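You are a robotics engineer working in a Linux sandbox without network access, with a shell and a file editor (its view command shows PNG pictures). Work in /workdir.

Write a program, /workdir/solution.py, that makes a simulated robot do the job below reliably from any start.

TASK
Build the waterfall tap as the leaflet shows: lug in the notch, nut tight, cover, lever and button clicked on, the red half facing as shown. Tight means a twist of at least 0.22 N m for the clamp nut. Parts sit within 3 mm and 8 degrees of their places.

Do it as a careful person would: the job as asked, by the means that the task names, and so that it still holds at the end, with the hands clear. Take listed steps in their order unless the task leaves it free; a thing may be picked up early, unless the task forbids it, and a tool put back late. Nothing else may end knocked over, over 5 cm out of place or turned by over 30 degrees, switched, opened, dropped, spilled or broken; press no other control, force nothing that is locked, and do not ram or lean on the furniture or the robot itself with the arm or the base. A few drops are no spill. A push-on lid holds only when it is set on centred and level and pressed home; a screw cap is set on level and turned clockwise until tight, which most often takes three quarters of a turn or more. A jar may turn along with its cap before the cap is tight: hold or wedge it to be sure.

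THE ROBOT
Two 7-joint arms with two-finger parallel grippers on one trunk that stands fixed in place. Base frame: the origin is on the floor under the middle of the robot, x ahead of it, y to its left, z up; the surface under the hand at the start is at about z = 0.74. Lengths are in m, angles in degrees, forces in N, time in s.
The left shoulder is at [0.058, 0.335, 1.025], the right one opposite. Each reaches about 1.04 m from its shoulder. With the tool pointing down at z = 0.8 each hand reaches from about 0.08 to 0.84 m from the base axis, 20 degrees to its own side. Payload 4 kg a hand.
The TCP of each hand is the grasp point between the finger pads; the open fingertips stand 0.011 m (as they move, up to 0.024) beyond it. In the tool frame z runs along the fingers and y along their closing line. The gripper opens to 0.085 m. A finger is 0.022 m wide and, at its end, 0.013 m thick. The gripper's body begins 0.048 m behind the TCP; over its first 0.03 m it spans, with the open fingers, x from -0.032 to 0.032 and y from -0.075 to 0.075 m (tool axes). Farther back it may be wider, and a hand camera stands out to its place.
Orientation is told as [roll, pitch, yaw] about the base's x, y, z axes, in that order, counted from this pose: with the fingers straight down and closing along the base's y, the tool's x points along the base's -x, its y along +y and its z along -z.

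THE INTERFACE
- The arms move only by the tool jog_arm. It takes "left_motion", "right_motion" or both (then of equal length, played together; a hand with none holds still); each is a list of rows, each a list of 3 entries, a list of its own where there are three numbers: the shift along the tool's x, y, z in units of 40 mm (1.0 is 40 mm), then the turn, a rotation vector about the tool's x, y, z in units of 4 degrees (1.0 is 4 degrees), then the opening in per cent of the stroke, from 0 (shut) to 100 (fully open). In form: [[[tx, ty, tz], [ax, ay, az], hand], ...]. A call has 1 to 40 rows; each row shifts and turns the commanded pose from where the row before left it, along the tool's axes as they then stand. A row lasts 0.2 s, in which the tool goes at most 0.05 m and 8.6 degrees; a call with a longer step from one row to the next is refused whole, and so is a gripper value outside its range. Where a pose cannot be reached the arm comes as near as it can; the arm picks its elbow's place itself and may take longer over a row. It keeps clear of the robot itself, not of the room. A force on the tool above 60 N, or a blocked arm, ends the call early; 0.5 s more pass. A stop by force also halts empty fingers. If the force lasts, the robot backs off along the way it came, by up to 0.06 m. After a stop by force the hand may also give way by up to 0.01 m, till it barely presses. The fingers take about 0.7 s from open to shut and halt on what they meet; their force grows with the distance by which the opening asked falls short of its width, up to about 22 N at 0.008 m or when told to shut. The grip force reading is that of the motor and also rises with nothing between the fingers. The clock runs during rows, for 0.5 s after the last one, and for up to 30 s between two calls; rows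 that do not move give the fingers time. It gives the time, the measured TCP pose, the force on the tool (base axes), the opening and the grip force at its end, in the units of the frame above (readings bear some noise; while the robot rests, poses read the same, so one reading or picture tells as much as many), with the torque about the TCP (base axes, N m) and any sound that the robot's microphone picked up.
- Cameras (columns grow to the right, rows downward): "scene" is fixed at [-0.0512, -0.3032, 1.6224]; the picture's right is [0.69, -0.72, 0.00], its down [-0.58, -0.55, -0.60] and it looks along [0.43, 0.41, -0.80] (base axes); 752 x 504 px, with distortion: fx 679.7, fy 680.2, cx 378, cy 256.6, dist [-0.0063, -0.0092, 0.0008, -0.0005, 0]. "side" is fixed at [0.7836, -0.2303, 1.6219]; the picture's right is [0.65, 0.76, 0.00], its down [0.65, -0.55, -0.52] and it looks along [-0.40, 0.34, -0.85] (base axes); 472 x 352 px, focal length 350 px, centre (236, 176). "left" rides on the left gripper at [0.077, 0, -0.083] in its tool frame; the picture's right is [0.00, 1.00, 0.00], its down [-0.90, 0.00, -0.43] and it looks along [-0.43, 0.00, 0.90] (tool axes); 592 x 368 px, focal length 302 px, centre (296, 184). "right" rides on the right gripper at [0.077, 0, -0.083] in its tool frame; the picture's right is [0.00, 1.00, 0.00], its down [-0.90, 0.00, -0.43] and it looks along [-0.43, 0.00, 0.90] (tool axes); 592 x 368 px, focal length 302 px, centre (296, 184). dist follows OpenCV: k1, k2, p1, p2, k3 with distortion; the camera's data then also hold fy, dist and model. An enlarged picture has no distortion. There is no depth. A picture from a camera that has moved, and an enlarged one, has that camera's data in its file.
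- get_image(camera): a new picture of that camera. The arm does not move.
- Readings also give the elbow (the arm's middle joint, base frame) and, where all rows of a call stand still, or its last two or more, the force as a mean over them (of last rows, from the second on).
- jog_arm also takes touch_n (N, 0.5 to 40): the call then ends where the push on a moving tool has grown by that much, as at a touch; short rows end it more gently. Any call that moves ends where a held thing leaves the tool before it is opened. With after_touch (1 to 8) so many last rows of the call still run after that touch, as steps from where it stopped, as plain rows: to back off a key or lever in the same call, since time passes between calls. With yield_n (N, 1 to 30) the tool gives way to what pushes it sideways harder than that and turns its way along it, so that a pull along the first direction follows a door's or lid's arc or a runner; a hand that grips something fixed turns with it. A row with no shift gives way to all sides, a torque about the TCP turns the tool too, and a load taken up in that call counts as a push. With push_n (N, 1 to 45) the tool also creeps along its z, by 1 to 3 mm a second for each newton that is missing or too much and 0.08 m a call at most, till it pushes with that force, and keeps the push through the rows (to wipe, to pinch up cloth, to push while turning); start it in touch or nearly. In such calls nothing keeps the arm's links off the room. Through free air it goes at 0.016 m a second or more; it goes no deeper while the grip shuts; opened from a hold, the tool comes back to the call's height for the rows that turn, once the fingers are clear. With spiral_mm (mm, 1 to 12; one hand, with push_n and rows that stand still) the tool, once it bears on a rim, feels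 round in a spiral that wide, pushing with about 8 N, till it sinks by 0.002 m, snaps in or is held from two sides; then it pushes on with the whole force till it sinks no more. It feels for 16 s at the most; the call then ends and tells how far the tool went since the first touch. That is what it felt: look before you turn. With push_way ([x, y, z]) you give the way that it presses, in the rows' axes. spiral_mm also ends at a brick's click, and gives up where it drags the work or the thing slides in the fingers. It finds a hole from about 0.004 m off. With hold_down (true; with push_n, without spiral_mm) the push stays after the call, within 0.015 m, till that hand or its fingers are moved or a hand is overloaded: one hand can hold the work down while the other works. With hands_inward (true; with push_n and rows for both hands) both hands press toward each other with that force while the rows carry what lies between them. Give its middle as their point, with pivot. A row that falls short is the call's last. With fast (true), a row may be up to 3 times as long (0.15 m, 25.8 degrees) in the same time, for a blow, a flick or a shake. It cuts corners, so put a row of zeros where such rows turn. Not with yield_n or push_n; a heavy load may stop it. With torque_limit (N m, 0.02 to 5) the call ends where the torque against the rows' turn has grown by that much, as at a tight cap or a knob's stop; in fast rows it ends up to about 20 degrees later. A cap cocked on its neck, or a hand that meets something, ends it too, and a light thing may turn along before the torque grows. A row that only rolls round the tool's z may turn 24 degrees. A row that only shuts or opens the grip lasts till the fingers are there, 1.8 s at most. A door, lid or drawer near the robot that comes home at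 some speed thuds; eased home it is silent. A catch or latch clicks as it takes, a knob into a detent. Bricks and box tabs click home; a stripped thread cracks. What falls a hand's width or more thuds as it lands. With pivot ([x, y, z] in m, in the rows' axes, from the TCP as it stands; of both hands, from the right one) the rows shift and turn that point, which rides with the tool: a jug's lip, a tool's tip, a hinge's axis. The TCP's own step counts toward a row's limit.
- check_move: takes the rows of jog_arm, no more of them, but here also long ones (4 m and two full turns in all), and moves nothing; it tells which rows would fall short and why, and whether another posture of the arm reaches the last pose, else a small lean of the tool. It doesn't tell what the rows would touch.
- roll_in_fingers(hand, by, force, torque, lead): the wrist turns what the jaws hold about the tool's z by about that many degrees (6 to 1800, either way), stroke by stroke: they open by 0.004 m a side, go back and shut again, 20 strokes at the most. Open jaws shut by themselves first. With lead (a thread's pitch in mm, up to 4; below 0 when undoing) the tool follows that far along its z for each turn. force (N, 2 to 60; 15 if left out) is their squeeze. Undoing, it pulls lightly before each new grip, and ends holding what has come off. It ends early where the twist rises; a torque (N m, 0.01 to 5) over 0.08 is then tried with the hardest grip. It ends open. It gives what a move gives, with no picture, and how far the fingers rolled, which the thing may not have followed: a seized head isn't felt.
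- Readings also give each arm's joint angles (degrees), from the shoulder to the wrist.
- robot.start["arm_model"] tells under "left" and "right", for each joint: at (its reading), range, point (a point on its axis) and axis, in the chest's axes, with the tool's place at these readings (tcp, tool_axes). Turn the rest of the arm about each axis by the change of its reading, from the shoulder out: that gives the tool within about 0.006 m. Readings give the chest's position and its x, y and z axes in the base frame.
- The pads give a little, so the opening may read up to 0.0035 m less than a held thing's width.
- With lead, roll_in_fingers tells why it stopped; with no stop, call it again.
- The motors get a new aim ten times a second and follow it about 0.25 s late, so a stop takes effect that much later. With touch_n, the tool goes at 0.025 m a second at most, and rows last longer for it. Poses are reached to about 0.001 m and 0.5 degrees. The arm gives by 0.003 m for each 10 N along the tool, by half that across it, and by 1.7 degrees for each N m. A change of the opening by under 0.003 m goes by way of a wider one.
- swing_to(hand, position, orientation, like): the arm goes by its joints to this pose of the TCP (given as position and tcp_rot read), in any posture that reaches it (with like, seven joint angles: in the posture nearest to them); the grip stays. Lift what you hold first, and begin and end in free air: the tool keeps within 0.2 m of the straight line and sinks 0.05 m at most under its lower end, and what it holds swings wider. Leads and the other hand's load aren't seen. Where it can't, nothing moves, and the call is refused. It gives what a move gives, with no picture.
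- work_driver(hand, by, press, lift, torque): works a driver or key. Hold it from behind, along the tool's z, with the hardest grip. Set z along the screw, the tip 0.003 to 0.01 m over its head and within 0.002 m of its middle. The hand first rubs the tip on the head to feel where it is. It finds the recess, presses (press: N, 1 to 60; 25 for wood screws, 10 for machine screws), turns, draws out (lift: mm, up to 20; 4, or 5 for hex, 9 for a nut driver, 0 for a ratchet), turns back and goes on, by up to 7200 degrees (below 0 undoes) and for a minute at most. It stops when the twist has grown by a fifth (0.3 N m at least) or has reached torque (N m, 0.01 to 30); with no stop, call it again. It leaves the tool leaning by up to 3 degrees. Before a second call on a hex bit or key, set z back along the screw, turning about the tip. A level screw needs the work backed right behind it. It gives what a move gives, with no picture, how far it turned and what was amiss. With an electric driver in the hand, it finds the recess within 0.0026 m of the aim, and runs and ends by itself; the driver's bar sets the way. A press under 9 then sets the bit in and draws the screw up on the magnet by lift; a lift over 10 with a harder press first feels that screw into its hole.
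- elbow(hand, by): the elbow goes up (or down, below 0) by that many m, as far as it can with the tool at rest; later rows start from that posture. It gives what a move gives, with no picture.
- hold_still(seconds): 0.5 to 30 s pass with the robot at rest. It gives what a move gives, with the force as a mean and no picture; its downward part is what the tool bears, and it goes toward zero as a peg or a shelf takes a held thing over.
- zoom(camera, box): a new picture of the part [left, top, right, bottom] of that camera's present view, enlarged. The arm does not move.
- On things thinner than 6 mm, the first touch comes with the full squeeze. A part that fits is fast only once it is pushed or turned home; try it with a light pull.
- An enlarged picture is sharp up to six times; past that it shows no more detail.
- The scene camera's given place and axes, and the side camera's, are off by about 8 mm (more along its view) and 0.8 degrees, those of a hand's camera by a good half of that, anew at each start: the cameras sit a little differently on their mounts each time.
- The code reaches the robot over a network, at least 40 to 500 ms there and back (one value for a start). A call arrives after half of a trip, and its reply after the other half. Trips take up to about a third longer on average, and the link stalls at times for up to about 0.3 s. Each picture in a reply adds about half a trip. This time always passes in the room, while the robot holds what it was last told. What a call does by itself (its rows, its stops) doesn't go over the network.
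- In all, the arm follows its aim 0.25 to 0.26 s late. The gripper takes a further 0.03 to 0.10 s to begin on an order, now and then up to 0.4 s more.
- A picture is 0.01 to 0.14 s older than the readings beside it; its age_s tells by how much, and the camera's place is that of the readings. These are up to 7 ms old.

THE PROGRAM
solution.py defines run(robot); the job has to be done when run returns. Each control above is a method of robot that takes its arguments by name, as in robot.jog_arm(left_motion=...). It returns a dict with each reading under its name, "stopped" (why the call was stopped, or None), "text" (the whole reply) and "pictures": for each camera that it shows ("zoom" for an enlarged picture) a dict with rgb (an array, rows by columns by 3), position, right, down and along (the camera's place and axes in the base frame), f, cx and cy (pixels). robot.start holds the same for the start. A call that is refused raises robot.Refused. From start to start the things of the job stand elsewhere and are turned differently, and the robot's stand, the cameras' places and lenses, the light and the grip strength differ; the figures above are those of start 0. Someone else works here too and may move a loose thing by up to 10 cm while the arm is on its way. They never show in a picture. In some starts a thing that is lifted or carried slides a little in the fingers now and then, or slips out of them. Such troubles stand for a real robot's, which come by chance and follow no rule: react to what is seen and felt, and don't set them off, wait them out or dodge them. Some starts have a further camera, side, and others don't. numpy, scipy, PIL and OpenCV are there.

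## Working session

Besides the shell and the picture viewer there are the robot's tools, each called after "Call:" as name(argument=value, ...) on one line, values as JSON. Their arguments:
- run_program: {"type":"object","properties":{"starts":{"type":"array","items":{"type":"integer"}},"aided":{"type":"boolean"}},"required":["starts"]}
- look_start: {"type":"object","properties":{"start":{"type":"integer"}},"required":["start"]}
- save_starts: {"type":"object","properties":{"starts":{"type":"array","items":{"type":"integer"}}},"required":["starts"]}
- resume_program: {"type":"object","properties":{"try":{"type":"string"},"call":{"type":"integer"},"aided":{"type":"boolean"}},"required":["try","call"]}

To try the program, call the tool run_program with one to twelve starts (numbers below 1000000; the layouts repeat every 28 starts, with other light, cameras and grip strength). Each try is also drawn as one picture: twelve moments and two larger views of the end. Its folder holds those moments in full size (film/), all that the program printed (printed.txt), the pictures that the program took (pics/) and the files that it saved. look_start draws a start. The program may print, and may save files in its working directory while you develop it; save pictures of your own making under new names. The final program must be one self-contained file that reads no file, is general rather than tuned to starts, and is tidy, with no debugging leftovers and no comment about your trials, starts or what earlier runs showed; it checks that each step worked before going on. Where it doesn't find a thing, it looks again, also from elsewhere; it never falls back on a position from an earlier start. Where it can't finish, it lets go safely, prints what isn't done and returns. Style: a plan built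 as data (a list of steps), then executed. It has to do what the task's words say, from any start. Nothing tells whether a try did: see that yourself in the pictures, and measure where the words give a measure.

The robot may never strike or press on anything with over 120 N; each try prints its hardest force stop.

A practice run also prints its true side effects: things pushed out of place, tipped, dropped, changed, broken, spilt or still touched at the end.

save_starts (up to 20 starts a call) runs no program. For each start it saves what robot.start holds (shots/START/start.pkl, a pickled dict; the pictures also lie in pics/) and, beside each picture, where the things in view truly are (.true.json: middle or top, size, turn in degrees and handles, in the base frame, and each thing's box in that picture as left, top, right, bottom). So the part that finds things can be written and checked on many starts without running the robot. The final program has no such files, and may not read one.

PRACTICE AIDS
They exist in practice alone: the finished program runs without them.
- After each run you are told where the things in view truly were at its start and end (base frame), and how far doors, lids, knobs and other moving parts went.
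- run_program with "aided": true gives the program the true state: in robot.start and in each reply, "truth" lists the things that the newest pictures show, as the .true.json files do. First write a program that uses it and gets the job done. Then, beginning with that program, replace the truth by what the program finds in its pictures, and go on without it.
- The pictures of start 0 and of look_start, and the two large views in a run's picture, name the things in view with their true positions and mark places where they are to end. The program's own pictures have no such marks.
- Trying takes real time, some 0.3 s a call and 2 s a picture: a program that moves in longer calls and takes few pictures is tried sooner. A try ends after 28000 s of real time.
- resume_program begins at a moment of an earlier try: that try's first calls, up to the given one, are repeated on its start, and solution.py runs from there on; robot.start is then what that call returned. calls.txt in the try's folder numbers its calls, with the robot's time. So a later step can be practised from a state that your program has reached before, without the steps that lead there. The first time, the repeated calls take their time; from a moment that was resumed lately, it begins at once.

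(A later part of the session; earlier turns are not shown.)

```bash
cd /workdir; ls; wc -l src/*.py; cat src/e_task.py
```

```text
dev
pics
runs
shots
solution.py
src
src_v1
src_v2
start0
v
  259 src/a_shapes.py
  307 src/b_vision.py
  225 src/c_arm.py
  172 src/d_parts.py
  513 src/e_task.py
   74 src/y_debug.py
 1550 total


# ---------------------------------------------------------------- the job

class Job:
    """The robot at the table, and what it knows: `things` holds every thing where it was last seen."""

    def __init__(self, robot):
        self.robot = robot
        self.arms = [Arm(robot, side) for side in ('left', 'right')]
        self.things, self.rests, self.parked = {}, {}, set()
        self.views, self.load = [], None

    @property
    def tap(self):
        return self.things['tap'].pose

    def others(self, name=None):
        return [body for key, body in self.things.items() if key != name]

    def go(self, arm, goal):
        """Takes a hand, and what it holds, over the things on the table to a pose."""
        loaded = self.load is not None and self.load.arm is arm
        points = hand_skin(STROKE / 4)
        if loaded:
            points = np.vstack([points, Body(self.load.rest.solids, self.load.held).skin(8)])
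        hang = max(-(points @ tool[2, :3]).min() for tool in (arm.aim, goal, STRAIGHT_DOWN))
        arm.travel(goal, hang + 22 + max(body.skin(10)[:, 2].max() for body in self.others('leaflet')), loaded)

    # Keeping the arms apart

    def partner(self, arm):
        return self.arms[arm is self.arms[0]]

    def parking(self, arm):
        at = np.array([260, min(self.tap[1, 3], 0) + 310 * arm.outward, 300])
        return tool_pose(at, arm.nearest_yaw(at, yaw_and_lean(arm.aim)[0]))

    def park(self, arm):
        if arm not in self.parked:
            arm.travel(self.parking(arm), 260)
            self.parked.add(arm)

    def clear_hands(self):
        for arm in sorted(self.arms, key=lambda arm: arm.tool[2, 3]):
            self.park(arm)

    def use(self, arm):
        """Gets the other arm out of this one's way."""
        self.park(self.partner(arm))
        self.parked.discard(arm)
        return arm

    def effort(self, arm, way):
        """What it costs the arm to pass through these poses while the other one is parked."""
        strain = arm.strain(way[0])
        if strain == np.inf:
            return strain
        partner = self.partner(arm)
        return max([strain, *map(arm.strain, way[1:])]) + arm.nearness(way[-1], partner.bones(self.parking(partner)))

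    # Finding things

    def survey(self, rows):
        """Pictures straight down with both hands; a row gives x, the middle y, the hands' distance from it and height."""
        tag('survey')  #DBG
        self.parked.clear()
        views = []
        for x, y, spread, height in rows:
            for arm in sorted(self.arms, key=lambda arm: arm.outward * (arm.tool[1, 3] - y)):
                at = np.array([x, y + spread * arm.outward, 0])
                arm.travel(sighting(at, height, 180, 25.5, -22 * Y), 230)
                views.append(arm.look())
        return views

    def survey_round_tap(self, offset=0.0):
        x, y = self.tap[:2, 3]
        return self.survey([(x + 80 + offset, y, 170 + 2 * offset, 390), (x - 90 + offset, y, 170 + 2 * offset, 350)])

    def find_tap(self):
        for row in ((490, 0, 160, 460), (600, 0, 200, 440), (400, 0, 200, 440)):
            self.views = self.survey([row])
            score, place = max((Chart([view], (525, 0), (275, 300), 135, 3.0).search(Body(TAP, pose()), range(150, 211, 6))[0]
                                for view in self.views), key=lambda found: found[0])
            note('tap', score, place)  #DBG
            if score > 0.17:
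                self.things['tap'] = Body(TAP, place)
                self.views += self.survey_round_tap()
                return
        raise Setback('the tap is not in sight')

    def calibrate(self):
        """Measures the tap's place and both cameras' errors together, from six sides with each hand."""
        tag('cal')  #DBG
        target, views = carry(self.tap, (-5, 0, 35)), []
        for arm in self.arms:
            side = unit((self.use(arm).shoulder - target) * [1, 1, 0])
            for distance, twist, slant, toward, aside in CALIBRATION_VIEWS:
                lean = toward * np.cross(Z, side) + aside * arm.outward * side
                arm.travel(arm.viewpoint(target, distance, twist * arm.outward, slant, lean), 190)
                views.append(arm.look(target, 85))

        def model(values):
            self.arms[0].mount[:], self.arms[1].mount[:] = values[4:10], values[10:]
            return pose(values[:3]) @ self.tap @ pose(turn=values[3] * Z)

        tap = Body(TAP, fit(views, TAP, model, [20, 20, 1, 5] + 2 * [8, 8, 8, 1, 1, 1], slack=16, spacing=1.2))
        note('cal', np.array([likeness([view], tap) for view in views]), tap.pose, self.arms[0].mount, self.arms[1].mount)  #DBG
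        if likeness(views, tap) < 0.6:
            raise Setback('the pictures of the tap disagree')
        self.things['tap'] = tap

    def chart(self, views, middle, span, margin, cell):
        return Chart(views, middle, span, margin, cell, [Body(TAP[5:], self.tap)])

    def find_leaflet(self):
        chart = self.chart(self.views, carry(self.tap, (-210, 0, 0)), (140, 220), 220, 3.0)
        (score, foot), = chart.search(Body(LEAFLET_FOOT, pose()), np.arange(-30, 31, 1.5))
        note('leaflet', score, foot)  #DBG
        if score < 0.1:
            self.views = self.survey_round_tap(30)
            raise Setback('the leaflet is not in sight')
        self.things['leaflet'] = Body(LEAFLET, foot @ pose(turn=LEAFLET_LEAN * Y))

    def table_chart(self, views):
        return self.chart(views, self.tap[:3, 3], (260, 440), 80, 2.0)

    def vacant(self, chart, name, floor):
        """The chart's cells at which a thing may rest on this floor: the table, or the tap's plate."""
        cells = np.dstack([chart.grid, np.full(chart.grid.shape[:2], floor + 12.0)])
        free = np.min([body.distance(cells) for body in self.others(name)], axis=0) > 4
        behind = carry(inverse(self.things['leaflet'].pose), cells)
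        free &= (behind[..., 0] < 0) | (np.abs(behind[..., 1]) > 225)
        return free & (Body(TAP[:1], self.tap).distance(cells - (floor + 5) * Z) < 0) if floor else free

    def look_round(self, body, others):
        """Two close views of a body, from different sides that leave it in plain sight."""
        middle, radius = body.ball()
        clutter, choices = Clutter(others), []
        for arm in self.arms:
            tools = [arm.viewpoint(middle, 260, twist, 18) for twist in range(-140, 141, 20)]
            choices.append((np.array([self.effort(arm, [tool]) + 0.08 * (arm in self.parked) for tool in tools]), tools, arm))
        costs, tools, arm = min(choices, key=lambda choice: np.sort(choice[0])[:8].mean())
        hand = hand_skin(self.use(arm).opening)
        costs += [6 * clutter.hidden(body.skin(6), tool) + 12 - clutter.room(tool, hand) for tool in tools]
        views = []
        for _ in range(2 if np.isfinite(costs).any() else 0):
            best = tools[np.argmin(costs + [abs(arm.twist(tool) - arm.twist(arm.aim)) / 300 for tool in tools])]
            self.go(arm, best)
            views.append(arm.look(middle, radius + 16))
            costs += [3 * ramp(angle_between(tool[:3, 0], best[:3, 0]), 130, 0) for tool in tools]
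        return views

    def measure(self, name, rest, views, place, slack):
        """How far the likeness of a thing that rests near this place passes its match, and the thing as seen."""
        others, middle = self.others(name), (place @ inverse(rest.pose))[:3, 3]
        if name == 'rod' and not rest.tilt:
            model, spreads = lambda v: place @ pose([*v[:2], 0]) @ about(15 * Z, [*v[2:], 0]), (0.3, 0.3, 3, 3)
        else:
            model, spreads = lambda v: pose([*v[:2], 0]) @ about(middle, v[2] * Z) @ place, (3, 3, 8 if len(rest.yaws) > 1 else 0.01)
        body = Body(rest.solids, fit(views, rest.solids, model, spreads, others, slack, spacing=1.0))
        score = likeness(views, body, others)
        show_measure(name, views, body, others, score)  #DBG
        return score - rest.match, body

    def identify(self, name, rests, guess, floor=0.0):
        """Looks closely at a body's place and tells whether the thing lies there in any of these rests."""
        views = self.look_round(guess, self.others(name))
        if not views:
            return False
        chart, found = self.chart(views, guess.ball()[0], 12 + 12 * any(rest.tilt for rest in rests), 80, 0.8), []
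        for rest in rests:
            (_, place), = chart.search(Body(rest.solids, raised(rest.pose, floor)), rest.yaws)
            found.append((*self.measure(name, rest, views, place, 2.0), rest))
        margin, body, rest = max(found, key=lambda entry: entry[0])
        if margin > 0:
            self.things[name], self.rests[name] = body, rest
            if name == 'stand':
                self.see_rod(views)
        return margin > 0

    def see_rod(self, views):
        rest = RESTS['rod'][0]
        margin, body = self.measure('rod', rest, views, self.things['stand'].pose @ ROD_IN_STAND, 5.0)
        if margin > 0:
            self.things['rod'], self.rests['rod'] = body, rest

    def locate(self, name, chart, rests, floors):
        """Looks closely at the likeliest places of a thing on the chart till one of them holds it."""
        tag('find ' + name)  #DBG
        guesses = [(score, Body(rest.solids, place), floor) for rest in rests for floor in floors
                   for score, place in chart.search(Body(rest.solids, raised(rest.pose, floor)), rest.yaws,
                                                    self.vacant(chart, name, floor), count=3)]
        tried = []
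        for _, guess, floor in sorted(guesses, key=lambda entry: -entry[0]):
            middle = guess.ball()[0] * [1, 1, 0] + 3 * floor * Z
            if len(tried) < 2 + len(rests) and all(np.linalg.norm(middle - other) > 20 for other in tried):
                tried.append(middle)
                if self.identify(name, rests, guess, floor):
                    return True
        return False

    def find(self, name):
        """Seeks a thing in new pictures of the whole table, however it may lie."""
        for offset in (0, 40, -30):
            chart = self.table_chart(self.survey_round_tap(offset))
            rests = RESTS[name]
            if name == 'rod':
                rests = rests[1:]
                self.locate('stand', chart, RESTS['stand'], [0.0])
            if name in self.things or self.locate(name, chart, rests, (0.0, PLATE_HEIGHT)):
                return
        raise Setback(f'the {name} is not in sight')

    def find_parts(self):
        chart = self.table_chart(self.views)
        for name, rests in RESTS.items():
            if name not in self.things and (name == 'rod' or not self.locate(name, chart, rests[:1], [0.0])):
                self.find(name)

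    # Planning moves

    def seat_on_tap(self, name, above=0.0):
        seat = SEATS[name]
        return seat._replace(poses=[raised(self.tap @ place, above) for place in seat.poses], entry=seat.entry - above)

    def seat_on_table(self, name, rest):
        """Poses in this rest at the two clearest places on the table near the part."""
        spots = carry(self.tap, [(x, y, 0) for x in (-40, 0, 40) for y in (-270, -220, -170, -120, 120, 170, 220, 270)]) * [1, 1, 0]
        clearance = np.min([body.distance(spots + 10 * Z) for body in self.others(name)], axis=0)
        costs = np.linalg.norm(spots - self.things[name].pose[:3, 3], axis=1) / 6 - np.minimum(clearance, 110)
        poses = [pose(spot, yaw * Z) @ rest.pose for spot in spots[np.argsort(costs)[:2]] for yaw in range(0, 360, 30)]
        return Seat(poses, 16.0, tilt=rest.tilt)

    def lift(self, name):
        """How far a part must rise before it is free."""
        return 16.0 + 26.0 * (name == 'rod' and not self.rests[name].tilt)

    def plan_move(self, name, seat):
        """The best arm and grasp with which to take a part from where it is to a seat, or None."""
        body, rest, clutter = self.things[name], self.rests[name], Clutter(self.others(name))
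        skin, known = thinned(body.skin(4), 40), {}

        def costs_at(tool, lift, opening, watched):
            """The cost for each arm of a visit to this pose."""
            key = opening, *np.round(tool[:3], 2).flat
            if key not in known:
                way = way_out(tool, lift)
                costs = np.array([self.effort(arm, way) for arm in self.arms])
                if costs.min() < np.inf:
                    costs += clutter.crowding(tool, lift, hand_skin(opening))
                if costs.min() < np.inf and watched:
                    costs += 6 * clutter.hidden(skin, way[-1])
                known[key] = costs
            return known[key]

        options = [(cost + rank + (FINGER_PLAYS[0] - play) / 4, hold, hold.width + play, grasp)
                   for rank, hold in enumerate(rest.holds) for cost, grasp in grasps(hold, (rest.tilt, seat.tilt))
                   for play in FINGER_PLAYS]
        best = Move(np.inf, *[None] * 6)
        for cost, hold, opening, grasp in sorted(options, key=lambda option: option[0]):
            if cost + 2.5 > best.cost:
                break
            picks = [pose(turn=spin * Z) @ grasp for spin in hold.spins]
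            for pick in picks:
                taking = cost + costs_at(body.pose @ pick, self.lift(name), opening, True)
                for goal in seat.poses if taking.min() + 1 < best.cost else ():
                    put = goal @ (pick if seat.keyed else picks[0])
                    totals = taking + costs_at(put, seat.entry, opening, False)
                    if totals.min() < best.cost:
                        best = Move(totals.min(), self.arms[totals.argmin()], hold, opening, pick, put @ inverse(pick), seat)
        show_move(name, body, best)  #DBG
        return best if best.arm else None

    def plan_fitting(self, name):
        """A move that takes a part to its seat; the rod may be let go early where the hand can't follow it."""
        if self.rests[name].tilt and name != 'rod':
            return None
        move = self.plan_move(name, self.seat_on_tap(name))
        return self.plan_move(name, self.seat_on_tap(name, ROD_RELEASE)) if name == 'rod' and not move else move

    # Moving parts

    def pick_up(self, name, move):
        tag('pick ' + name)  #DBG
        arm, rest, lift = self.use(move.arm), self.rests[name], self.lift(name)
        arm.opening = move.opening
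        self.go(arm, way_out(self.things[name].pose @ move.pick, lift)[-1])
        expected = self.things.pop(name)
        margin, body = self.measure(name, rest, self.watch([arm], expected), expected.pose, 4.0)
        if margin < -0.05:
            raise Setback(f'the {name} is no longer where it was')
        at, lifted, _ = way_out(body.pose @ move.pick, lift)
        arm.move(lifted, stride=5.0, touch_n=GUARD_FORCE)
        arm.settle(at, finger_reach(move.hold.width) * Z)
        arm.set_opening(0)
        if abs(arm.gap + 1 - move.hold.width) > 4:
            raise Setback(f'the fingers missed the {name}')
        self.load = Load(name, rest, move, body.pose)
        _, lifted, hover = way_out(arm.aim, lift)
        arm.move(lifted, stride=4.0)
        arm.move(hover, stride=15.0)

    def set_down(self, goal, entry):
        """Carries the load to a pose at which it rests, and lets it go there."""
        load = self.load
        tag('set down ' + load.name)  #DBG
        self.go(self.use(load.arm), load.tool_for(goal, entry + 20))
        load.arm.settle(load.tool_for(goal, entry), load.held[:3, 3])
        load.arm.lower(entry + 4, 3.0, stride=1.5)
        self.let_go(entry)

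    def let_go(self, lift):
        move, self.load = self.load.move, None
        move.arm.set_opening(move.opening)
        move.arm.move(*way_out(move.arm.aim, lift)[1:], stride=10.0)

    def relay(self, name):
        """Moves a part to a clear place on the table, a quarter turn nearer to upright if it can."""
        rests = RESTS[name]
        now = self.rests[name].tilt // 90
        for rest in rests[max(now - 1, name == 'rod'):now + 1]:
            move = self.plan_move(name, self.seat_on_table(name, rest))
            if move:
                self.pick_up(name, move)
                self.set_down(move.goal, move.seat.entry)
                if not self.identify(name, rests[name == 'rod':], Body(rest.solids, move.goal)):
                    self.find(name)
                return
        raise Setback(f'no grasp reaches the {name}')

    def post_witness(self):
        """Brings the free hand's camera to where it sees the load from the side; gives the arms that see it.
        The shiny rod shows well only against the dark plate."""
        holder, body = self.load.arm, self.load.body
        arm, middle = self.partner(holder), body.ball()[0]
        hand, bones, holding = hand_skin(arm.opening), holder.bones(holder.tool), Body(hand_solids(holder.gap), holder.tool)
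        clutter, skin = Clutter(self.others() + [holding]), thinned(body.skin(4), 60)
        if self.load.name == 'rod':
            skin = carry(body.pose, np.outer(np.arange(-12, 22, 3), Z))

        def cost(tool):
            effort = arm.strain(tool) + arm.nearness(tool, bones)
            if effort == np.inf or clutter.room(tool, hand) < 12 or holding.distance(carry(tool, hand)).min() < 40:
                return np.inf
            eye = carry(tool, CAMERA_PLACE)
            sight = unit(middle - eye)
            effort += 4 * clutter.hidden(skin, tool) + abs(sight @ holder.tool[:3, 0]) + 2 * abs(sight[2])
            if self.load.name == 'rod':
                backdrop = eye + (skin - eye) * (eye[2] - PLATE_HEIGHT / 2) / (eye[2] - skin[:, 2:])
                effort += 8 * (Body(TAP[:1], self.tap).distance(backdrop) > 0).mean()
            return effort

        tools = [sighting(middle, distance, side + 180, 22, lean * np.cross(Z, heading(side)))
                 for side in arm.outward * np.arange(60, 151, 15) for lean in (12, 20, 30) for distance in (380, 450)]
        tools += [about(carry(tool, CAMERA_PLACE), -20 * Y) @ tool for tool in tools]
        costs = [cost(tool) for tool in tools]
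        note('  witness', min(costs), np.argmin(costs), tools[np.argmin(costs)][:3, 3])  #DBG
        if min(costs) < np.inf:
            self.parked.discard(arm)
            with suppress(Setback):
                arm.travel(tools[np.argmin(costs)], 260)
                return [holder, arm]
        return [holder]

    @staticmethod
    def watch(arms, body):
        middle, radius = body.ball()
        return [arm.look(middle, radius + 10) for arm in arms]

    def track_load(self, watchers):
        arm = self.load.arm
        self.load.track(self.watch(watchers, self.load.body), self.others() + [Body(hand_solids(arm.gap)[:11], arm.tool)])

    def insert(self):
        """Carries the load over its seat and feels it home; gives the arms that see it there."""
        load = self.load
        arm, goal, seat = load.arm, load.move.goal, load.move.seat
        tag('insert ' + load.name)  #DBG
        self.go(arm, load.tool_for(goal, seat.entry + 15))
        watchers = self.post_witness()
        arm.clicked = False

        def is_home():
            miss = load.place[:3, 3] - goal[:3, 3]
            show_insert(load, goal)  #DBG
            return miss[2] < (3.5 if seat.clicks else 2.5) and np.linalg.norm(miss[:2]) < 3.5

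        for _ in range(3):
            for _ in range(2 if load.name == 'rod' else 1):
                self.track_load(watchers)
                arm.settle(load.tool_for(goal, seat.entry + 3), load.held[:3, 3])
            for feel in range(1 if load.name == 'rod' else 3):
                if feel:
                    arm.jog([arm.aim] * 3, push_n=8, spiral_mm=3, push_way=(-arm.aim[2, :3]).tolist())
                arm.lower(load.place[2, 3] - goal[2, 3] + 4, 4.0)
                self.track_load(watchers)
                if is_home() and (not seat.clicks or self.press_home(arm)):
                    return watchers
            arm.move(raised(arm.aim, goal[2, 3] + seat.entry + 12 - load.place[2, 3]), stride=4.0)
        raise Setback(f'the {load.name} does not go in')

    @staticmethod
    def press_home(arm):
        """Presses on the load till it has clicked, and tells whether it has."""
        for force in (8.0, 14.0):
            arm.lower(10, force, stride=1.0)
            if arm.clicked:
                break
        return arm.clicked

    def inspect(self, name, goal, watchers):
        """Checks in the pictures that a part sits on its seat."""
        tag('seated ' + name)  #DBG
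        rest, seat, others = RESTS[name][0], SEATS[name], self.others(name)
        views = self.watch(watchers, Body(rest.solids, goal))
        places = [raised(goal, by) for by in np.r_[0:seat.entry + 3:0.5, -0.5:-3:-0.5]]
        start = places[scan(views, rest.solids, places, others).argmax()]
        spreads = (0.5, 0.5, 1, *[3 if name == 'rod' else 0.3] * 2, 3 if seat.keyed else 0.01)
        body = Body(rest.solids, fit(views, rest.solids, lambda v: start @ pose(v[:3], v[3:]), spreads, others, 1.5, 1.0))
        show_seated(name, views, body, others, goal)  #DBG
        self.things[name], self.rests[name] = Body(rest.solids, goal), rest

    def fit_part(self, name):
        if name not in self.things:
            self.find(name)
        for _ in range(5):
            move = self.plan_fitting(name)
            if move:
                break
            self.relay(name)
        else:
            raise Setback(f'no grasp takes the {name} to its seat')
        self.pick_up(name, move)
        watchers = self.insert()
        self.let_go(move.seat.entry)
        self.inspect(name, raised(move.goal, move.seat.entry - SEATS[name].entry), watchers)

    def tighten_nut(self):
        tag('tighten')  #DBG
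        nut, hold = self.things['nut'], RESTS['nut'][0].holds[0]
        at = carry(nut.pose, (hold.band[0] + finger_reach(hold.width)) * Z)
        arm = self.use(min(self.arms, key=lambda a: np.linalg.norm(a.shoulder - at) + 40 * (a in self.parked)))
        tool = tool_pose(at, arm.easy_yaw(tool_pose(at, 0)))
        arm.opening = hold.width + FINGER_PLAYS[0]
        self.go(arm, raised(tool, 30))
        arm.settle(tool, 20 * Z)
        for _ in range(4):
            arm.read(self.robot.roll_in_fingers(hand=arm.side, by=1800, force=22, torque=0.3, lead=1.5))
            print(arm.reply['text'][:100].split('\n')[0], arm.reply['stopped'], arm.tool[:3, 3] - at)  #DBG
            if 'rose to the torque' in arm.reply['text']:
                break
        arm.aim, arm.opening = arm.tool, arm.gap
        arm.move(raised(arm.aim, 70), stride=15.0)
        self.inspect('nut', raised(nut.pose, -NUT_TRAVEL), [arm])

    def recover(self):
        """Brings the hands back to a state from which a step can begin."""
        tag('recover')  #DBG
        load = self.load
        if load and load.arm.gap > load.move.hold.width - 5:
            with suppress(Setback):
                self.set_down(load.home, self.lift(load.name))
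        self.load = None
        for arm in self.arms:
            if arm not in self.parked and arm.tool[2, 3] < 230:
                with suppress(Setback):
                    arm.set_opening(max(arm.gap + FINGER_PLAYS[1], 20))
                    arm.move(raised(arm.aim, 16), raised(arm.aim, 16) @ pose(-40 * Z), stride=10.0)


CALIBRATION_VIEWS = [(270, -125, 17, 0, 0), (300, -60, 20, 22, 12), (390, 0, 14, 0, 0), (290, 60, 28, 0, -16), (260, 125, 17, 0, 0),
                     (400, 130, 22, 10, 24)]

Step = namedtuple('Step', 'title action arguments', defaults=[()])
PLAN = [
    Step('find the tap', Job.find_tap),
    Step('measure the tap and the cameras', Job.calibrate),
    Step('find the leaflet', Job.find_leaflet),
    Step('find the parts', Job.find_parts),
    Step('set the comb into the spout', Job.fit_part, ['comb']),
    Step('set the cartridge in, lug in the notch', Job.fit_part, ['cartridge']),
    Step('set the nut on', Job.fit_part, ['nut']),
    Step('tighten the nut', Job.tighten_nut),
    Step('click the cover on', Job.fit_part, ['cover']),
    Step('click the lever on', Job.fit_part, ['lever']),
    Step('click the button in, red half to the left', Job.fit_part, ['button']),
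    Step('set the rod into its guide', Job.fit_part, ['rod']),
    Step('take the hands clear', Job.clear_hands),
]
ATTEMPTS = 5


def perform(job, step):
    """Does one step, trying again after a setback, and tells whether it worked."""
    for _ in range(ATTEMPTS):
        try:
            step.action(job, *step.arguments)
            return True
        except Setback as setback:
            print(f'Could not {step.title}: {setback}')
            job.recover()
            if 'not in sight' in str(setback) or 'no grasp' in str(setback): break  #DBG
    return False


def run(robot):
    job = Job(robot)
    DBG['job'] = job  #DBG
    for number, step in enumerate(PLAN):
        if not perform(job, step):
            print('Not done:', '; '.join(left.title for left in PLAN[number:]))
            return
```

```bash
cd /workdir; cat src/d_parts.py
```

```text
# ---------------------------------------------------------------- the parts and how to hold them

Hold = namedtuple('Hold', 'width band spins')
Hold.__doc__ = """The fingers shut to `width` on a band of heights, at any of these turns about the part's z."""

Rest = namedtuple('Rest', 'solids yaws match holds tilt pose', defaults=[(), 0, pose()])
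Rest.__doc__ = """A way in which a thing rests on the table, with its z `tilt` degrees off the vertical.
It is sought at these yaws and counts as found from a likeness of `match`."""

Seat = namedtuple('Seat', 'poses entry clicks keyed tilt', defaults=[False, False, 0])
Seat.__doc__ = """Poses in which a part may be put down; it first meets the seat `entry` higher.
On a keyed seat it matters which way the part faces."""

Move = namedtuple('Move', 'cost arm hold opening pick goal seat')

ALL_ROUND = range(0, 360, 15)
FINE_YAWS = range(0, 360, 6)
LEVEL = (0, 180)


def tilted(tilt, middle, height):
    """A part tilted about its y, with the point `middle` of its axis this high over the origin."""
    return pose(height * Z, tilt * Y) @ pose(-middle * Z)


def on_tap(at, yaws):
    return [pose(at, yaw * Z) for yaw in yaws]


RESTS = {
    'nut': [Rest(NUT, [0], 0.76, [Hold(44.6, (4, 15), ALL_ROUND)]),
            Rest(NUT, FINE_YAWS, 0.6, [Hold(44.6, (2, 14), LEVEL)], 90, tilted(90, 8, 22.3)),
            Rest(NUT, [0], 0.7, [Hold(44.6, (2, 14), ALL_ROUND)], 180, tilted(180, 16.1, 0))],
    'lever': [Rest(LEVER, FINE_YAWS, 0.46, [Hold(44, (5, 22), (0, 25, 155, 180, 205, 335))])],
    'stand': [Rest(STAND, [0], 0.5)],
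    'cover': [Rest(COVER, [0], 0.48, [Hold(50, (4, 16), ALL_ROUND)]),
              Rest(COVER, FINE_YAWS, 0.45, [Hold(50, (2, 15), LEVEL)], 90, tilted(90, 10, 25)),
              Rest(COVER, [0], 0.45, [Hold(50, (2, 15), ALL_ROUND)], 180, tilted(180, 24.7, 0))],
    'cartridge': [Rest(CARTRIDGE, range(0, 360, 12), 0.48, [Hold(21, (44, 57), ALL_ROUND)]),
                  Rest(LYING_CARTRIDGE, FINE_YAWS, 0.45, [Hold(30, (4, 28), LEVEL)], 90, tilted(90, 25, 15))],
    'button': [Rest(BUTTON, range(0, 360, 12), 0.44, [Hold(19, (7, 14), ALL_ROUND)]),
               Rest(BUTTON, range(0, 360, 12), 0.4, [Hold(19, (3, 14), LEVEL)], 90, tilted(90, 8, 9.5)),
               Rest(BUTTON, [0], 0.4, [Hold(19, (6, 13), ALL_ROUND)], 180, tilted(180, 14.8, 0))],
    'comb': [Rest(COMB, range(0, 180, 10), 0.46, [Hold(12, (16, 27), (90, 270)), Hold(32, (16.5, 27), LEVEL)]),
             Rest(COMB, FINE_YAWS, 0.45, [Hold(32, (3, 27), LEVEL)], 90, tilted(90, 13.5, 6)),
             Rest(COMB, range(0, 180, 10), 0.45, [Hold(32, (0, 25), LEVEL)], 180, tilted(180, 27, 0))],
    'rod': [Rest(ROD, [0], 0.3, [Hold(14, (77, 90), ALL_ROUND)]),
            Rest(ROD, range(0, 360, 3), 0.3, [Hold(14, (70, 88), LEVEL)], 90, tilted(87, 50, 5.6))],
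}
SEATS = {
    'comb': Seat(on_tap((75, 0, 62), LEVEL), 14),
    'cartridge': Seat(on_tap(76 * Z, [0]), 40, keyed=True),
    'nut': Seat(on_tap(111 * Z, ALL_ROUND), 10),
    'cover': Seat(on_tap(104 * Z, ALL_ROUND), 18, clicks=True),
    'lever': Seat(on_tap(133 * Z, [0]), 15, clicks=True, keyed=True),
    'button': Seat(on_tap(151 * Z, [0]), 6, clicks=True, keyed=True),
    'rod': Seat(on_tap((-42, 0, 14), ALL_ROUND), 39),
}
ROD_IN_STAND = pose(4 * Z)
ROD_RELEASE = 20.0
NUT_TRAVEL = 6.0
PAD_HALF_WIDTH = 11.0
FINGER_PLAYS = (16.0, 8.0)
PITCHES = (0, 12, 24, 32, 42, 52, 66, 78, 90, 104, 116, 128, 138, 148, 165, 180)
MOST_LEAN = 58
HOVER = 70.0


def grasps(hold, tilts):
    """Tool poses, with their costs, on a part that is taken and put down at these tilts.
    The fingers close along its y, and a corner of the pads is at an end of the band."""
    reach, band = finger_reach(hold.width), np.outer(np.linspace(*hold.band, 25), Z)
    for pitch, side, across in product(PITCHES, (1, -1), range(-13, 18, 3)):
        leans = np.abs(np.subtract(tilts, pitch))
        if leans.max() > MOST_LEAN or side < 0 and pitch in LEVEL:
            continue
        upper = 1 if pitch <= 90 else -1
        corner = side * upper * PAD_HALF_WIDTH, 0, reach
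        grasp = tool_pose((-side * across, 0, hold.band[upper < 0]), 0, -side * pitch * Y) @ pose(np.negative(corner))
        x, _, z = carry(inverse(grasp), band).T
        covered = (np.abs(x) < PAD_HALF_WIDTH + 0.1) & (z < reach + 0.1)
        length = covered.mean() * np.ptp(hold.band)
        if length > 3.5 and (abs(x[covered].mean()) < 7 or 20 < pitch < 160):
            off_middle = abs(x[covered].mean()) / (4 + min(pitch, 180 - pitch) / 4)
            yield leans.sum() / 20 + 2.5 * (1 - covered.mean()) + off_middle + 0.3 * (side * pitch > 0), grasp


def way_out(tool, lift):
    """From a grasp straight up by `lift`, then back along the fingers."""
    return [tool, raised(tool, lift), raised(tool, lift) @ pose(-HOVER * Z)]


@lru_cache
def hand_skin(gap):
    solids = hand_solids(gap)
    return np.vstack([Body(solids[:10], pose()).skin(4), Body(solids[10:], pose()).skin(10)])


def both_ways(most, step):
    """Steps from -most to most, zero first."""
    return sorted(np.arange(-most, most + step / 2, step), key=abs)


class Clutter:
    """Everything that a hand must keep clear of, as points."""

    def __init__(self, bodies):
        self.bodies = bodies
        skins = [body.skin(12 if body.solids is LEAFLET else 4) for body in bodies]
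        self.tree = cKDTree(np.vstack(skins))
        self.owners = np.repeat(np.arange(len(bodies)), [len(skin) for skin in skins])

    def room(self, tool, hand):
        """The distance of the hand's skin from the nearest thing, up to 12 mm."""
        skin = carry(tool, hand)
        far, nearest = self.tree.query(skin, distance_upper_bound=14)
        near = far < min(14, far.min() + 4)
        return min([12, *(self.bodies[i].distance(skin[near]).min() for i in set(self.owners[nearest[near]]))])

    def crowding(self, tool, lift, hand):
        """A cost for the hand's way to and from this pose, infinite where it would touch a thing or the table."""
        _, lifted, hover = way_out(tool, lift)
        way = [raised(tool, 6), lifted, lifted @ pose(-HOVER / 3 * Z), lifted @ pose(-HOVER / 1.5 * Z), hover]
        if carry(tool, hand)[:, 2].min() < 1.9 or self.room(tool, hand) < 0.7:
            return np.inf
        room = min(self.room(place, hand) for place in way)
        return np.inf if room < 2.5 else 4 * ramp(room, 6.5, 2.5) ** 2 + ramp(room, 12, 6)

    def hidden(self, points, tool):
        """The share of these points that the camera can't see from this tool pose."""
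        return 1 - in_sight(points, carry(tool, CAMERA_PLACE), self.bodies).mean()


class Load:
    """A part in the fingers. `held` is its pose in the tool's frame, `home` the pose from which it was taken."""

    def __init__(self, name, rest, move, home):
        self.name, self.rest, self.move, self.home = name, rest, move, home
        self.arm, self.held = move.arm, inverse(move.arm.tool) @ home

    @property
    def place(self):
        return self.arm.tool @ self.held

    @property
    def body(self):
        return Body(self.rest.solids, self.place)

    def tool_for(self, goal, above=0.0):
        return raised(goal, above) @ inverse(self.held)

    def track(self, views, others):
        """Measures how the part lies in the fingers, in which it may slide down and the rod may swing.
        The first view is the holding hand's own."""
        solids, tool, place = self.rest.solids, self.arm.tool, self.place
        pinch = carry(place, np.mean(self.move.hold.band) * Z)
        swing = 8.0 if self.name == 'rod' else 0.0

        def model(values):
            return pose(values[0] * tool[:3, 1] + values[1] * Z) @ about(pinch, tool[:3, :2] @ values[2:]) @ place

        grid = np.array(list(product(both_ways(1.5, 0.5), np.r_[0:-10:-0.6, 0.6:4:0.6], [0], both_ways(swing, 0.5))))
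        scores = scan(views, solids, [model(values) for values in grid], others)
        start = grid[np.argmax(scores - 0.003 * np.abs(grid).sum(1))]
        seen = fit(views if swing else views[:1], solids, lambda values: model(start + values),
                   (0.5, 0.5, 0.01 + swing / 30, 0.01 + swing / 8), others, slack=0.5, spacing=0.8)
        show_load(self, views, seen, others, start)  #DBG
        if likeness(views, Body(solids, seen), others) < 0.5 * self.rest.match:
            raise Setback(f'the {self.name} is not seen in the fingers')
        self.held = inverse(tool) @ seen
```

```bash
cd /workdir; cat src/a_shapes.py
```

```text
"""Builds the waterfall tap: comb, cartridge, nut, cover, lever, button and pop-up rod.

Things are found by fitting models of their shapes to the hand cameras' pictures.
Lengths are in mm and angles in degrees; z counts from the nominal table top.
A pose is a 4 x 4 matrix.
"""
from collections import namedtuple
from contextlib import suppress
from functools import lru_cache
from itertools import product

import cv2
import numpy as np
from scipy.spatial import cKDTree
from scipy.spatial.transform import Rotation

TABLE_HEIGHT = 740.0
X, Y, Z = np.eye(3)


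# ---------------------------------------------------------------- geometry

def unit(v):
    return v / (np.linalg.norm(v, axis=-1, keepdims=True) + 1e-12)


def pose(at=(0, 0, 0), turn=(0, 0, 0)):
    """The pose with this origin and this rotation vector."""
    matrix = np.eye(4)
    matrix[:3, :3] = Rotation.from_rotvec(np.asarray(turn, float), degrees=True).as_matrix()
    matrix[:3, 3] = at
    return matrix


def about(point, turn):
    """The turn by this rotation vector about a point."""
    return pose(point, turn) @ pose(np.negative(point))


def inverse(matrix):
    return np.linalg.inv(matrix)


def carry(matrix, points):
    return np.asarray(points, float) @ matrix[:3, :3].T + matrix[:3, 3]


def turn_of(matrix):
    return Rotation.from_matrix(matrix[:3, :3]).as_rotvec(degrees=True)


def bearing(v):
    return np.degrees(np.arctan2(v[1], v[0]))


def heading(angle):
    return np.array([np.cos(np.radians(angle)), np.sin(np.radians(angle)), 0.0])


def angle_between(a, b):
    return np.degrees(np.arccos(np.clip(unit(a) @ unit(b), -1, 1)))


def steps_between(low, high, spacing):
    count = max(1, int(round((high - low) / spacing)))
    return low + (np.arange(count) + 0.5) * (high - low) / count


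def at_height(xy, z):
    return np.column_stack([xy, np.broadcast_to(z, len(xy))])


# ---------------------------------------------------------------- shapes

class Solid:
    """An upright piece of a thing. `shows` names the edges that pictures show well:
    t(op), b(ottom) and s(ides); `trust` is their weight in a fine measurement.
    `tint` is its colour, where that is dependable."""

    def __init__(self, z, bevel=0.0, shows='tbs', trust=1.0, tint=None):
        self.low, self.high = z
        self.bevel, self.shows, self.trust, self.tint = bevel, shows, trust, tint

    def distance(self, points):
        """Signed distance of points from the solid, below zero inside."""
        across = self.distance_across(points[..., 0], points[..., 1])
        along = np.maximum(self.low - points[..., 2], points[..., 2] - self.high)
        return np.where((across > 0) & (along > 0), np.hypot(across, along), np.maximum(across, along))

    def edges(self, eye, spacing):
        """Points on the edges and their directions, side by side in one array."""
        found = [np.zeros((0, 6))]
        for letter, z, inset in (('t', self.high, self.bevel), ('b', self.low, 0.0)):
            if letter in self.shows:
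                xy, way = self.rim(inset, spacing)
                found.append(np.hstack([at_height(xy, z), at_height(way, 0)]))
        if 's' in self.shows:
            heights = steps_between(self.low, self.high - self.bevel, spacing)
            found.append(np.array([[*xy, z, 0, 0, 1] for xy in self.flanks(eye) for z in heights]))
        return np.vstack(found)

    def skin(self, spacing, inset=0.0):
        """Points all over the surface."""
        rim = self.rim(0.0, spacing)[0]
        grid = np.stack(np.meshgrid(*(steps_between(a, b, spacing)
                                      for a, b in zip(rim.min(0), rim.max(0)))), -1).reshape(-1, 2)
        face = grid[self.distance_across(*grid.T) < -inset]
        levels = np.linspace(self.low + inset, self.high - inset, int((self.high - self.low) / spacing) + 2)
        return np.vstack([at_height(face, self.high), at_height(face, self.low)]
                         + [at_height(rim, z) for z in levels])


class Tube(Solid):
    def __init__(self, radius, z, bore=0.0, at=(0, 0), **looks):
        super().__init__(z, **looks)
        self.radius, self.bore, self.at = radius, bore, np.array(at, float)

    def distance_across(self, x, y):
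        r = np.hypot(x - self.at[0], y - self.at[1])
        return np.maximum(r - self.radius, self.bore - r) if self.bore else r - self.radius

    def rim(self, inset, spacing):
        points, ways = [], []
        for r in filter(None, (self.radius - inset, self.bore)):
            angles = steps_between(0, 2 * np.pi, min(spacing / r, np.pi / 6))
            points.append(self.at + r * np.column_stack([np.cos(angles), np.sin(angles)]))
            ways.append(np.column_stack([-np.sin(angles), np.cos(angles)]))
        return np.vstack(points), np.vstack(ways)

    def flanks(self, eye):
        toward = eye[:2] - self.at
        spread = np.degrees(np.arccos(min(1.0, self.radius / (np.linalg.norm(toward) + 1e-9))))
        return [self.at + self.radius * heading(bearing(toward) + side)[:2] for side in (spread, -spread)]


class Prism(Solid):
    def __init__(self, corners, z, **looks):
        """The corners of a convex outline, counter-clockwise."""
        super().__init__(z, **looks)
        self.corners = np.array(corners, float)
        sides = np.roll(self.corners, -1, axis=0) - self.corners
        self.lengths, self.ways = np.linalg.norm(sides, axis=1), unit(sides)
        self.normals = self.ways[:, ::-1] * [1, -1]

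    def distance_across(self, x, y):
        return np.max([(x - c[0]) * n[0] + (y - c[1]) * n[1] for c, n in zip(self.corners, self.normals)], axis=0)

    def rim(self, inset, spacing):
        rows = np.array([[*(corner + s * way - inset * normal), *way]
                         for corner, way, normal, length in zip(self.corners, self.ways, self.normals, self.lengths)
                         if length > 1
                         for s in steps_between(inset, length - inset, spacing)])
        return rows[:, :2], rows[:, 2:]

    def flanks(self, eye):
        return self.corners


def box(x, y, z, **looks):
    (x0, x1), (y0, y1) = sorted(x), sorted(y)
    return Prism([(x0, y0), (x1, y0), (x1, y1), (x0, y1)], z, **looks)


def ring_of(radius, angles, at=(0, 0)):
    return [np.add(at, radius * heading(a)[:2]) for a in angles]


class Body(namedtuple('Body', 'solids pose')):
    """Solids at a pose."""

    def distance(self, points):
        local = carry(inverse(self.pose), points)
        return np.min([solid.distance(local) for solid in self.solids], axis=0)

    def skin(self, spacing):
        return carry(self.pose, np.vstack([solid.skin(spacing) for solid in self.solids]))

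    def ball(self):
        """The middle and the radius of a ball round the body."""
        skin = self.skin(4)
        middle = (skin.min(0) + skin.max(0)) / 2
        return middle, np.linalg.norm(skin - middle, axis=1).max()


# Every part has its origin in the middle of its foot, z up, and x where the spout points in the end.
PLATE_HEIGHT = 13.5
TAP = [
    box((-62, 48), (-62, 62), (0, PLATE_HEIGHT), bevel=0.5, shows='t', trust=0.02, tint='dark'),
    *(Prism(ring_of(4.7, range(0, 360, 60), (x, y)), (14, 17), shows='t', tint='pale')
      for x in (-50, 36) for y in (-50, 50)),
    Tube(25, (14, 104), bore=16, shows=''),
    Tube(19, (104, 116), bore=16.2, bevel=0.8, shows='t'),
    Tube(8.2, (14, 52.3), bore=4.4, at=(-42, 0), shows='t', trust=0.3),
    box((20, 123), (-19.6, 19.6), (57, 62), shows=''),
    *(box((20, 123), (16.3 * side, 19.6 * side), (62, 76), shows='') for side in (-1, 1)),
]
COMB = [
    box((-6, 6), (-16, 16), (15, 27), bevel=0.4, tint='grey'),
    box((-6, 6), (-16, 16), (0, 15), shows='bs'),
]
CARTRIDGE = [
    Tube(15, (2, 41.4), bevel=0.2, tint='blue'),
    Tube(14, (0, 2), shows=''),
    Tube(10.5, (42, 57), tint='grey'),
    box((-4.5, 4.5), (-4.5, 4.5), (57, 69.8), shows='ts'),
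    box((-3, 3), (-3, 3), (69.8, 71.3), shows='t'),
    box((14.5, 18.1), (-2.7, 2.7), (30, 40), shows='ts', tint='yellow'),
]
NUT = [
    Tube(22.3, (13, 16.1), bore=11, bevel=0.5, shows='t'),
    Tube(22.3, (0, 13), bore=19, shows='bs'),
]
COVER = [
    Tube(11.1, (23, 24.7), bore=10.9, shows='t'),
    Tube(23.4, (15, 18.6), shows='t', trust=0.2, tint='grey'),
    Tube(25, (0, 15), bore=22.6, shows='bs', trust=0.5),
]
LEVER = [
    Tube(22, (18, 24.1), bore=7, bevel=2, shows='t', tint='grey'),
    Tube(22, (0, 18), shows='s'),
    box((19, 65), (-11.5, 11.5), (17, 23.8), bevel=1.5, shows='t', tint='grey'),
]
BUTTON = [
    Prism(ring_of(8, range(180, 361, 30)), (14, 14.8), shows='', tint='red'),
    Prism(ring_of(8, range(0, 181, 30)), (14, 14.8), shows='', tint='blue'),
    box((-7.5, 7.5), (-0.01, 0.01), (14, 14.8), shows='t'),
    Tube(8.2, (13.5, 14.8), shows='t'),
    Tube(9.5, (6.5, 13.5), shows='bs', trust=0.3),
    Tube(6.3, (0, 6.5), shows='bs', trust=0.3),
]
ROD = [
    Tube(5.4, (88, 92), shows='t'),
    Tube(7, (76, 88), shows='s'),
    Tube(5.4, (70, 76), shows='b'),
    Tube(3, (0, 70), shows='bs'),
]
LYING_CARTRIDGE = [*CARTRIDGE[:3], Tube(5, (57, 71), shows='')]
STAND = [Tube(27, (0, 32), bore=4.4, bevel=0.8, tint='brown')]
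LEAFLET_FOOT = [box((0, 14), (-210, 210), (0, 4), shows='t', tint='grey')]
LEAFLET = [box((0, 6), (-225, 225), (0, 315))]
LEAFLET_LEAN = 32.0


def finger_reach(gap):
    """How far the fingertips stand beyond the TCP at this opening."""
    return np.sqrt(57.2 ** 2 - (gap / 2 - 4.9) ** 2) - 32.7


def hand_solids(gap):
    """The gripper in its tool frame: the fingers and the palm, then the wrist, the camera and the arm's end."""
    tip, inner = finger_reach(gap), gap / 2
    fingers = [box((-half, half), (side * inner, side * (inner + thickness)), (tip - back, tip - front))
               for side in (-1, 1)
               for half, thickness, front, back in ((11, 8, 0, 38), (11, 14, 6, 38), (13, 22, 24, 45), (14, 32, 36, 58))]
    knuckles = [box((-20, 20), (side * max(inner - 3, 1), side * 75), (-78, min(tip - 52, -28))) for side in (-1, 1)]
    return fingers + knuckles + [box((-32, 32), (-48, 48), (-78, -48)),
                                 box((-60, 44), (-45, 45), (-130, -78)),
                                 box((44, 108), (-25, 25), (-125, -72)),
                                 Tube(48, (-330, -130))]
```

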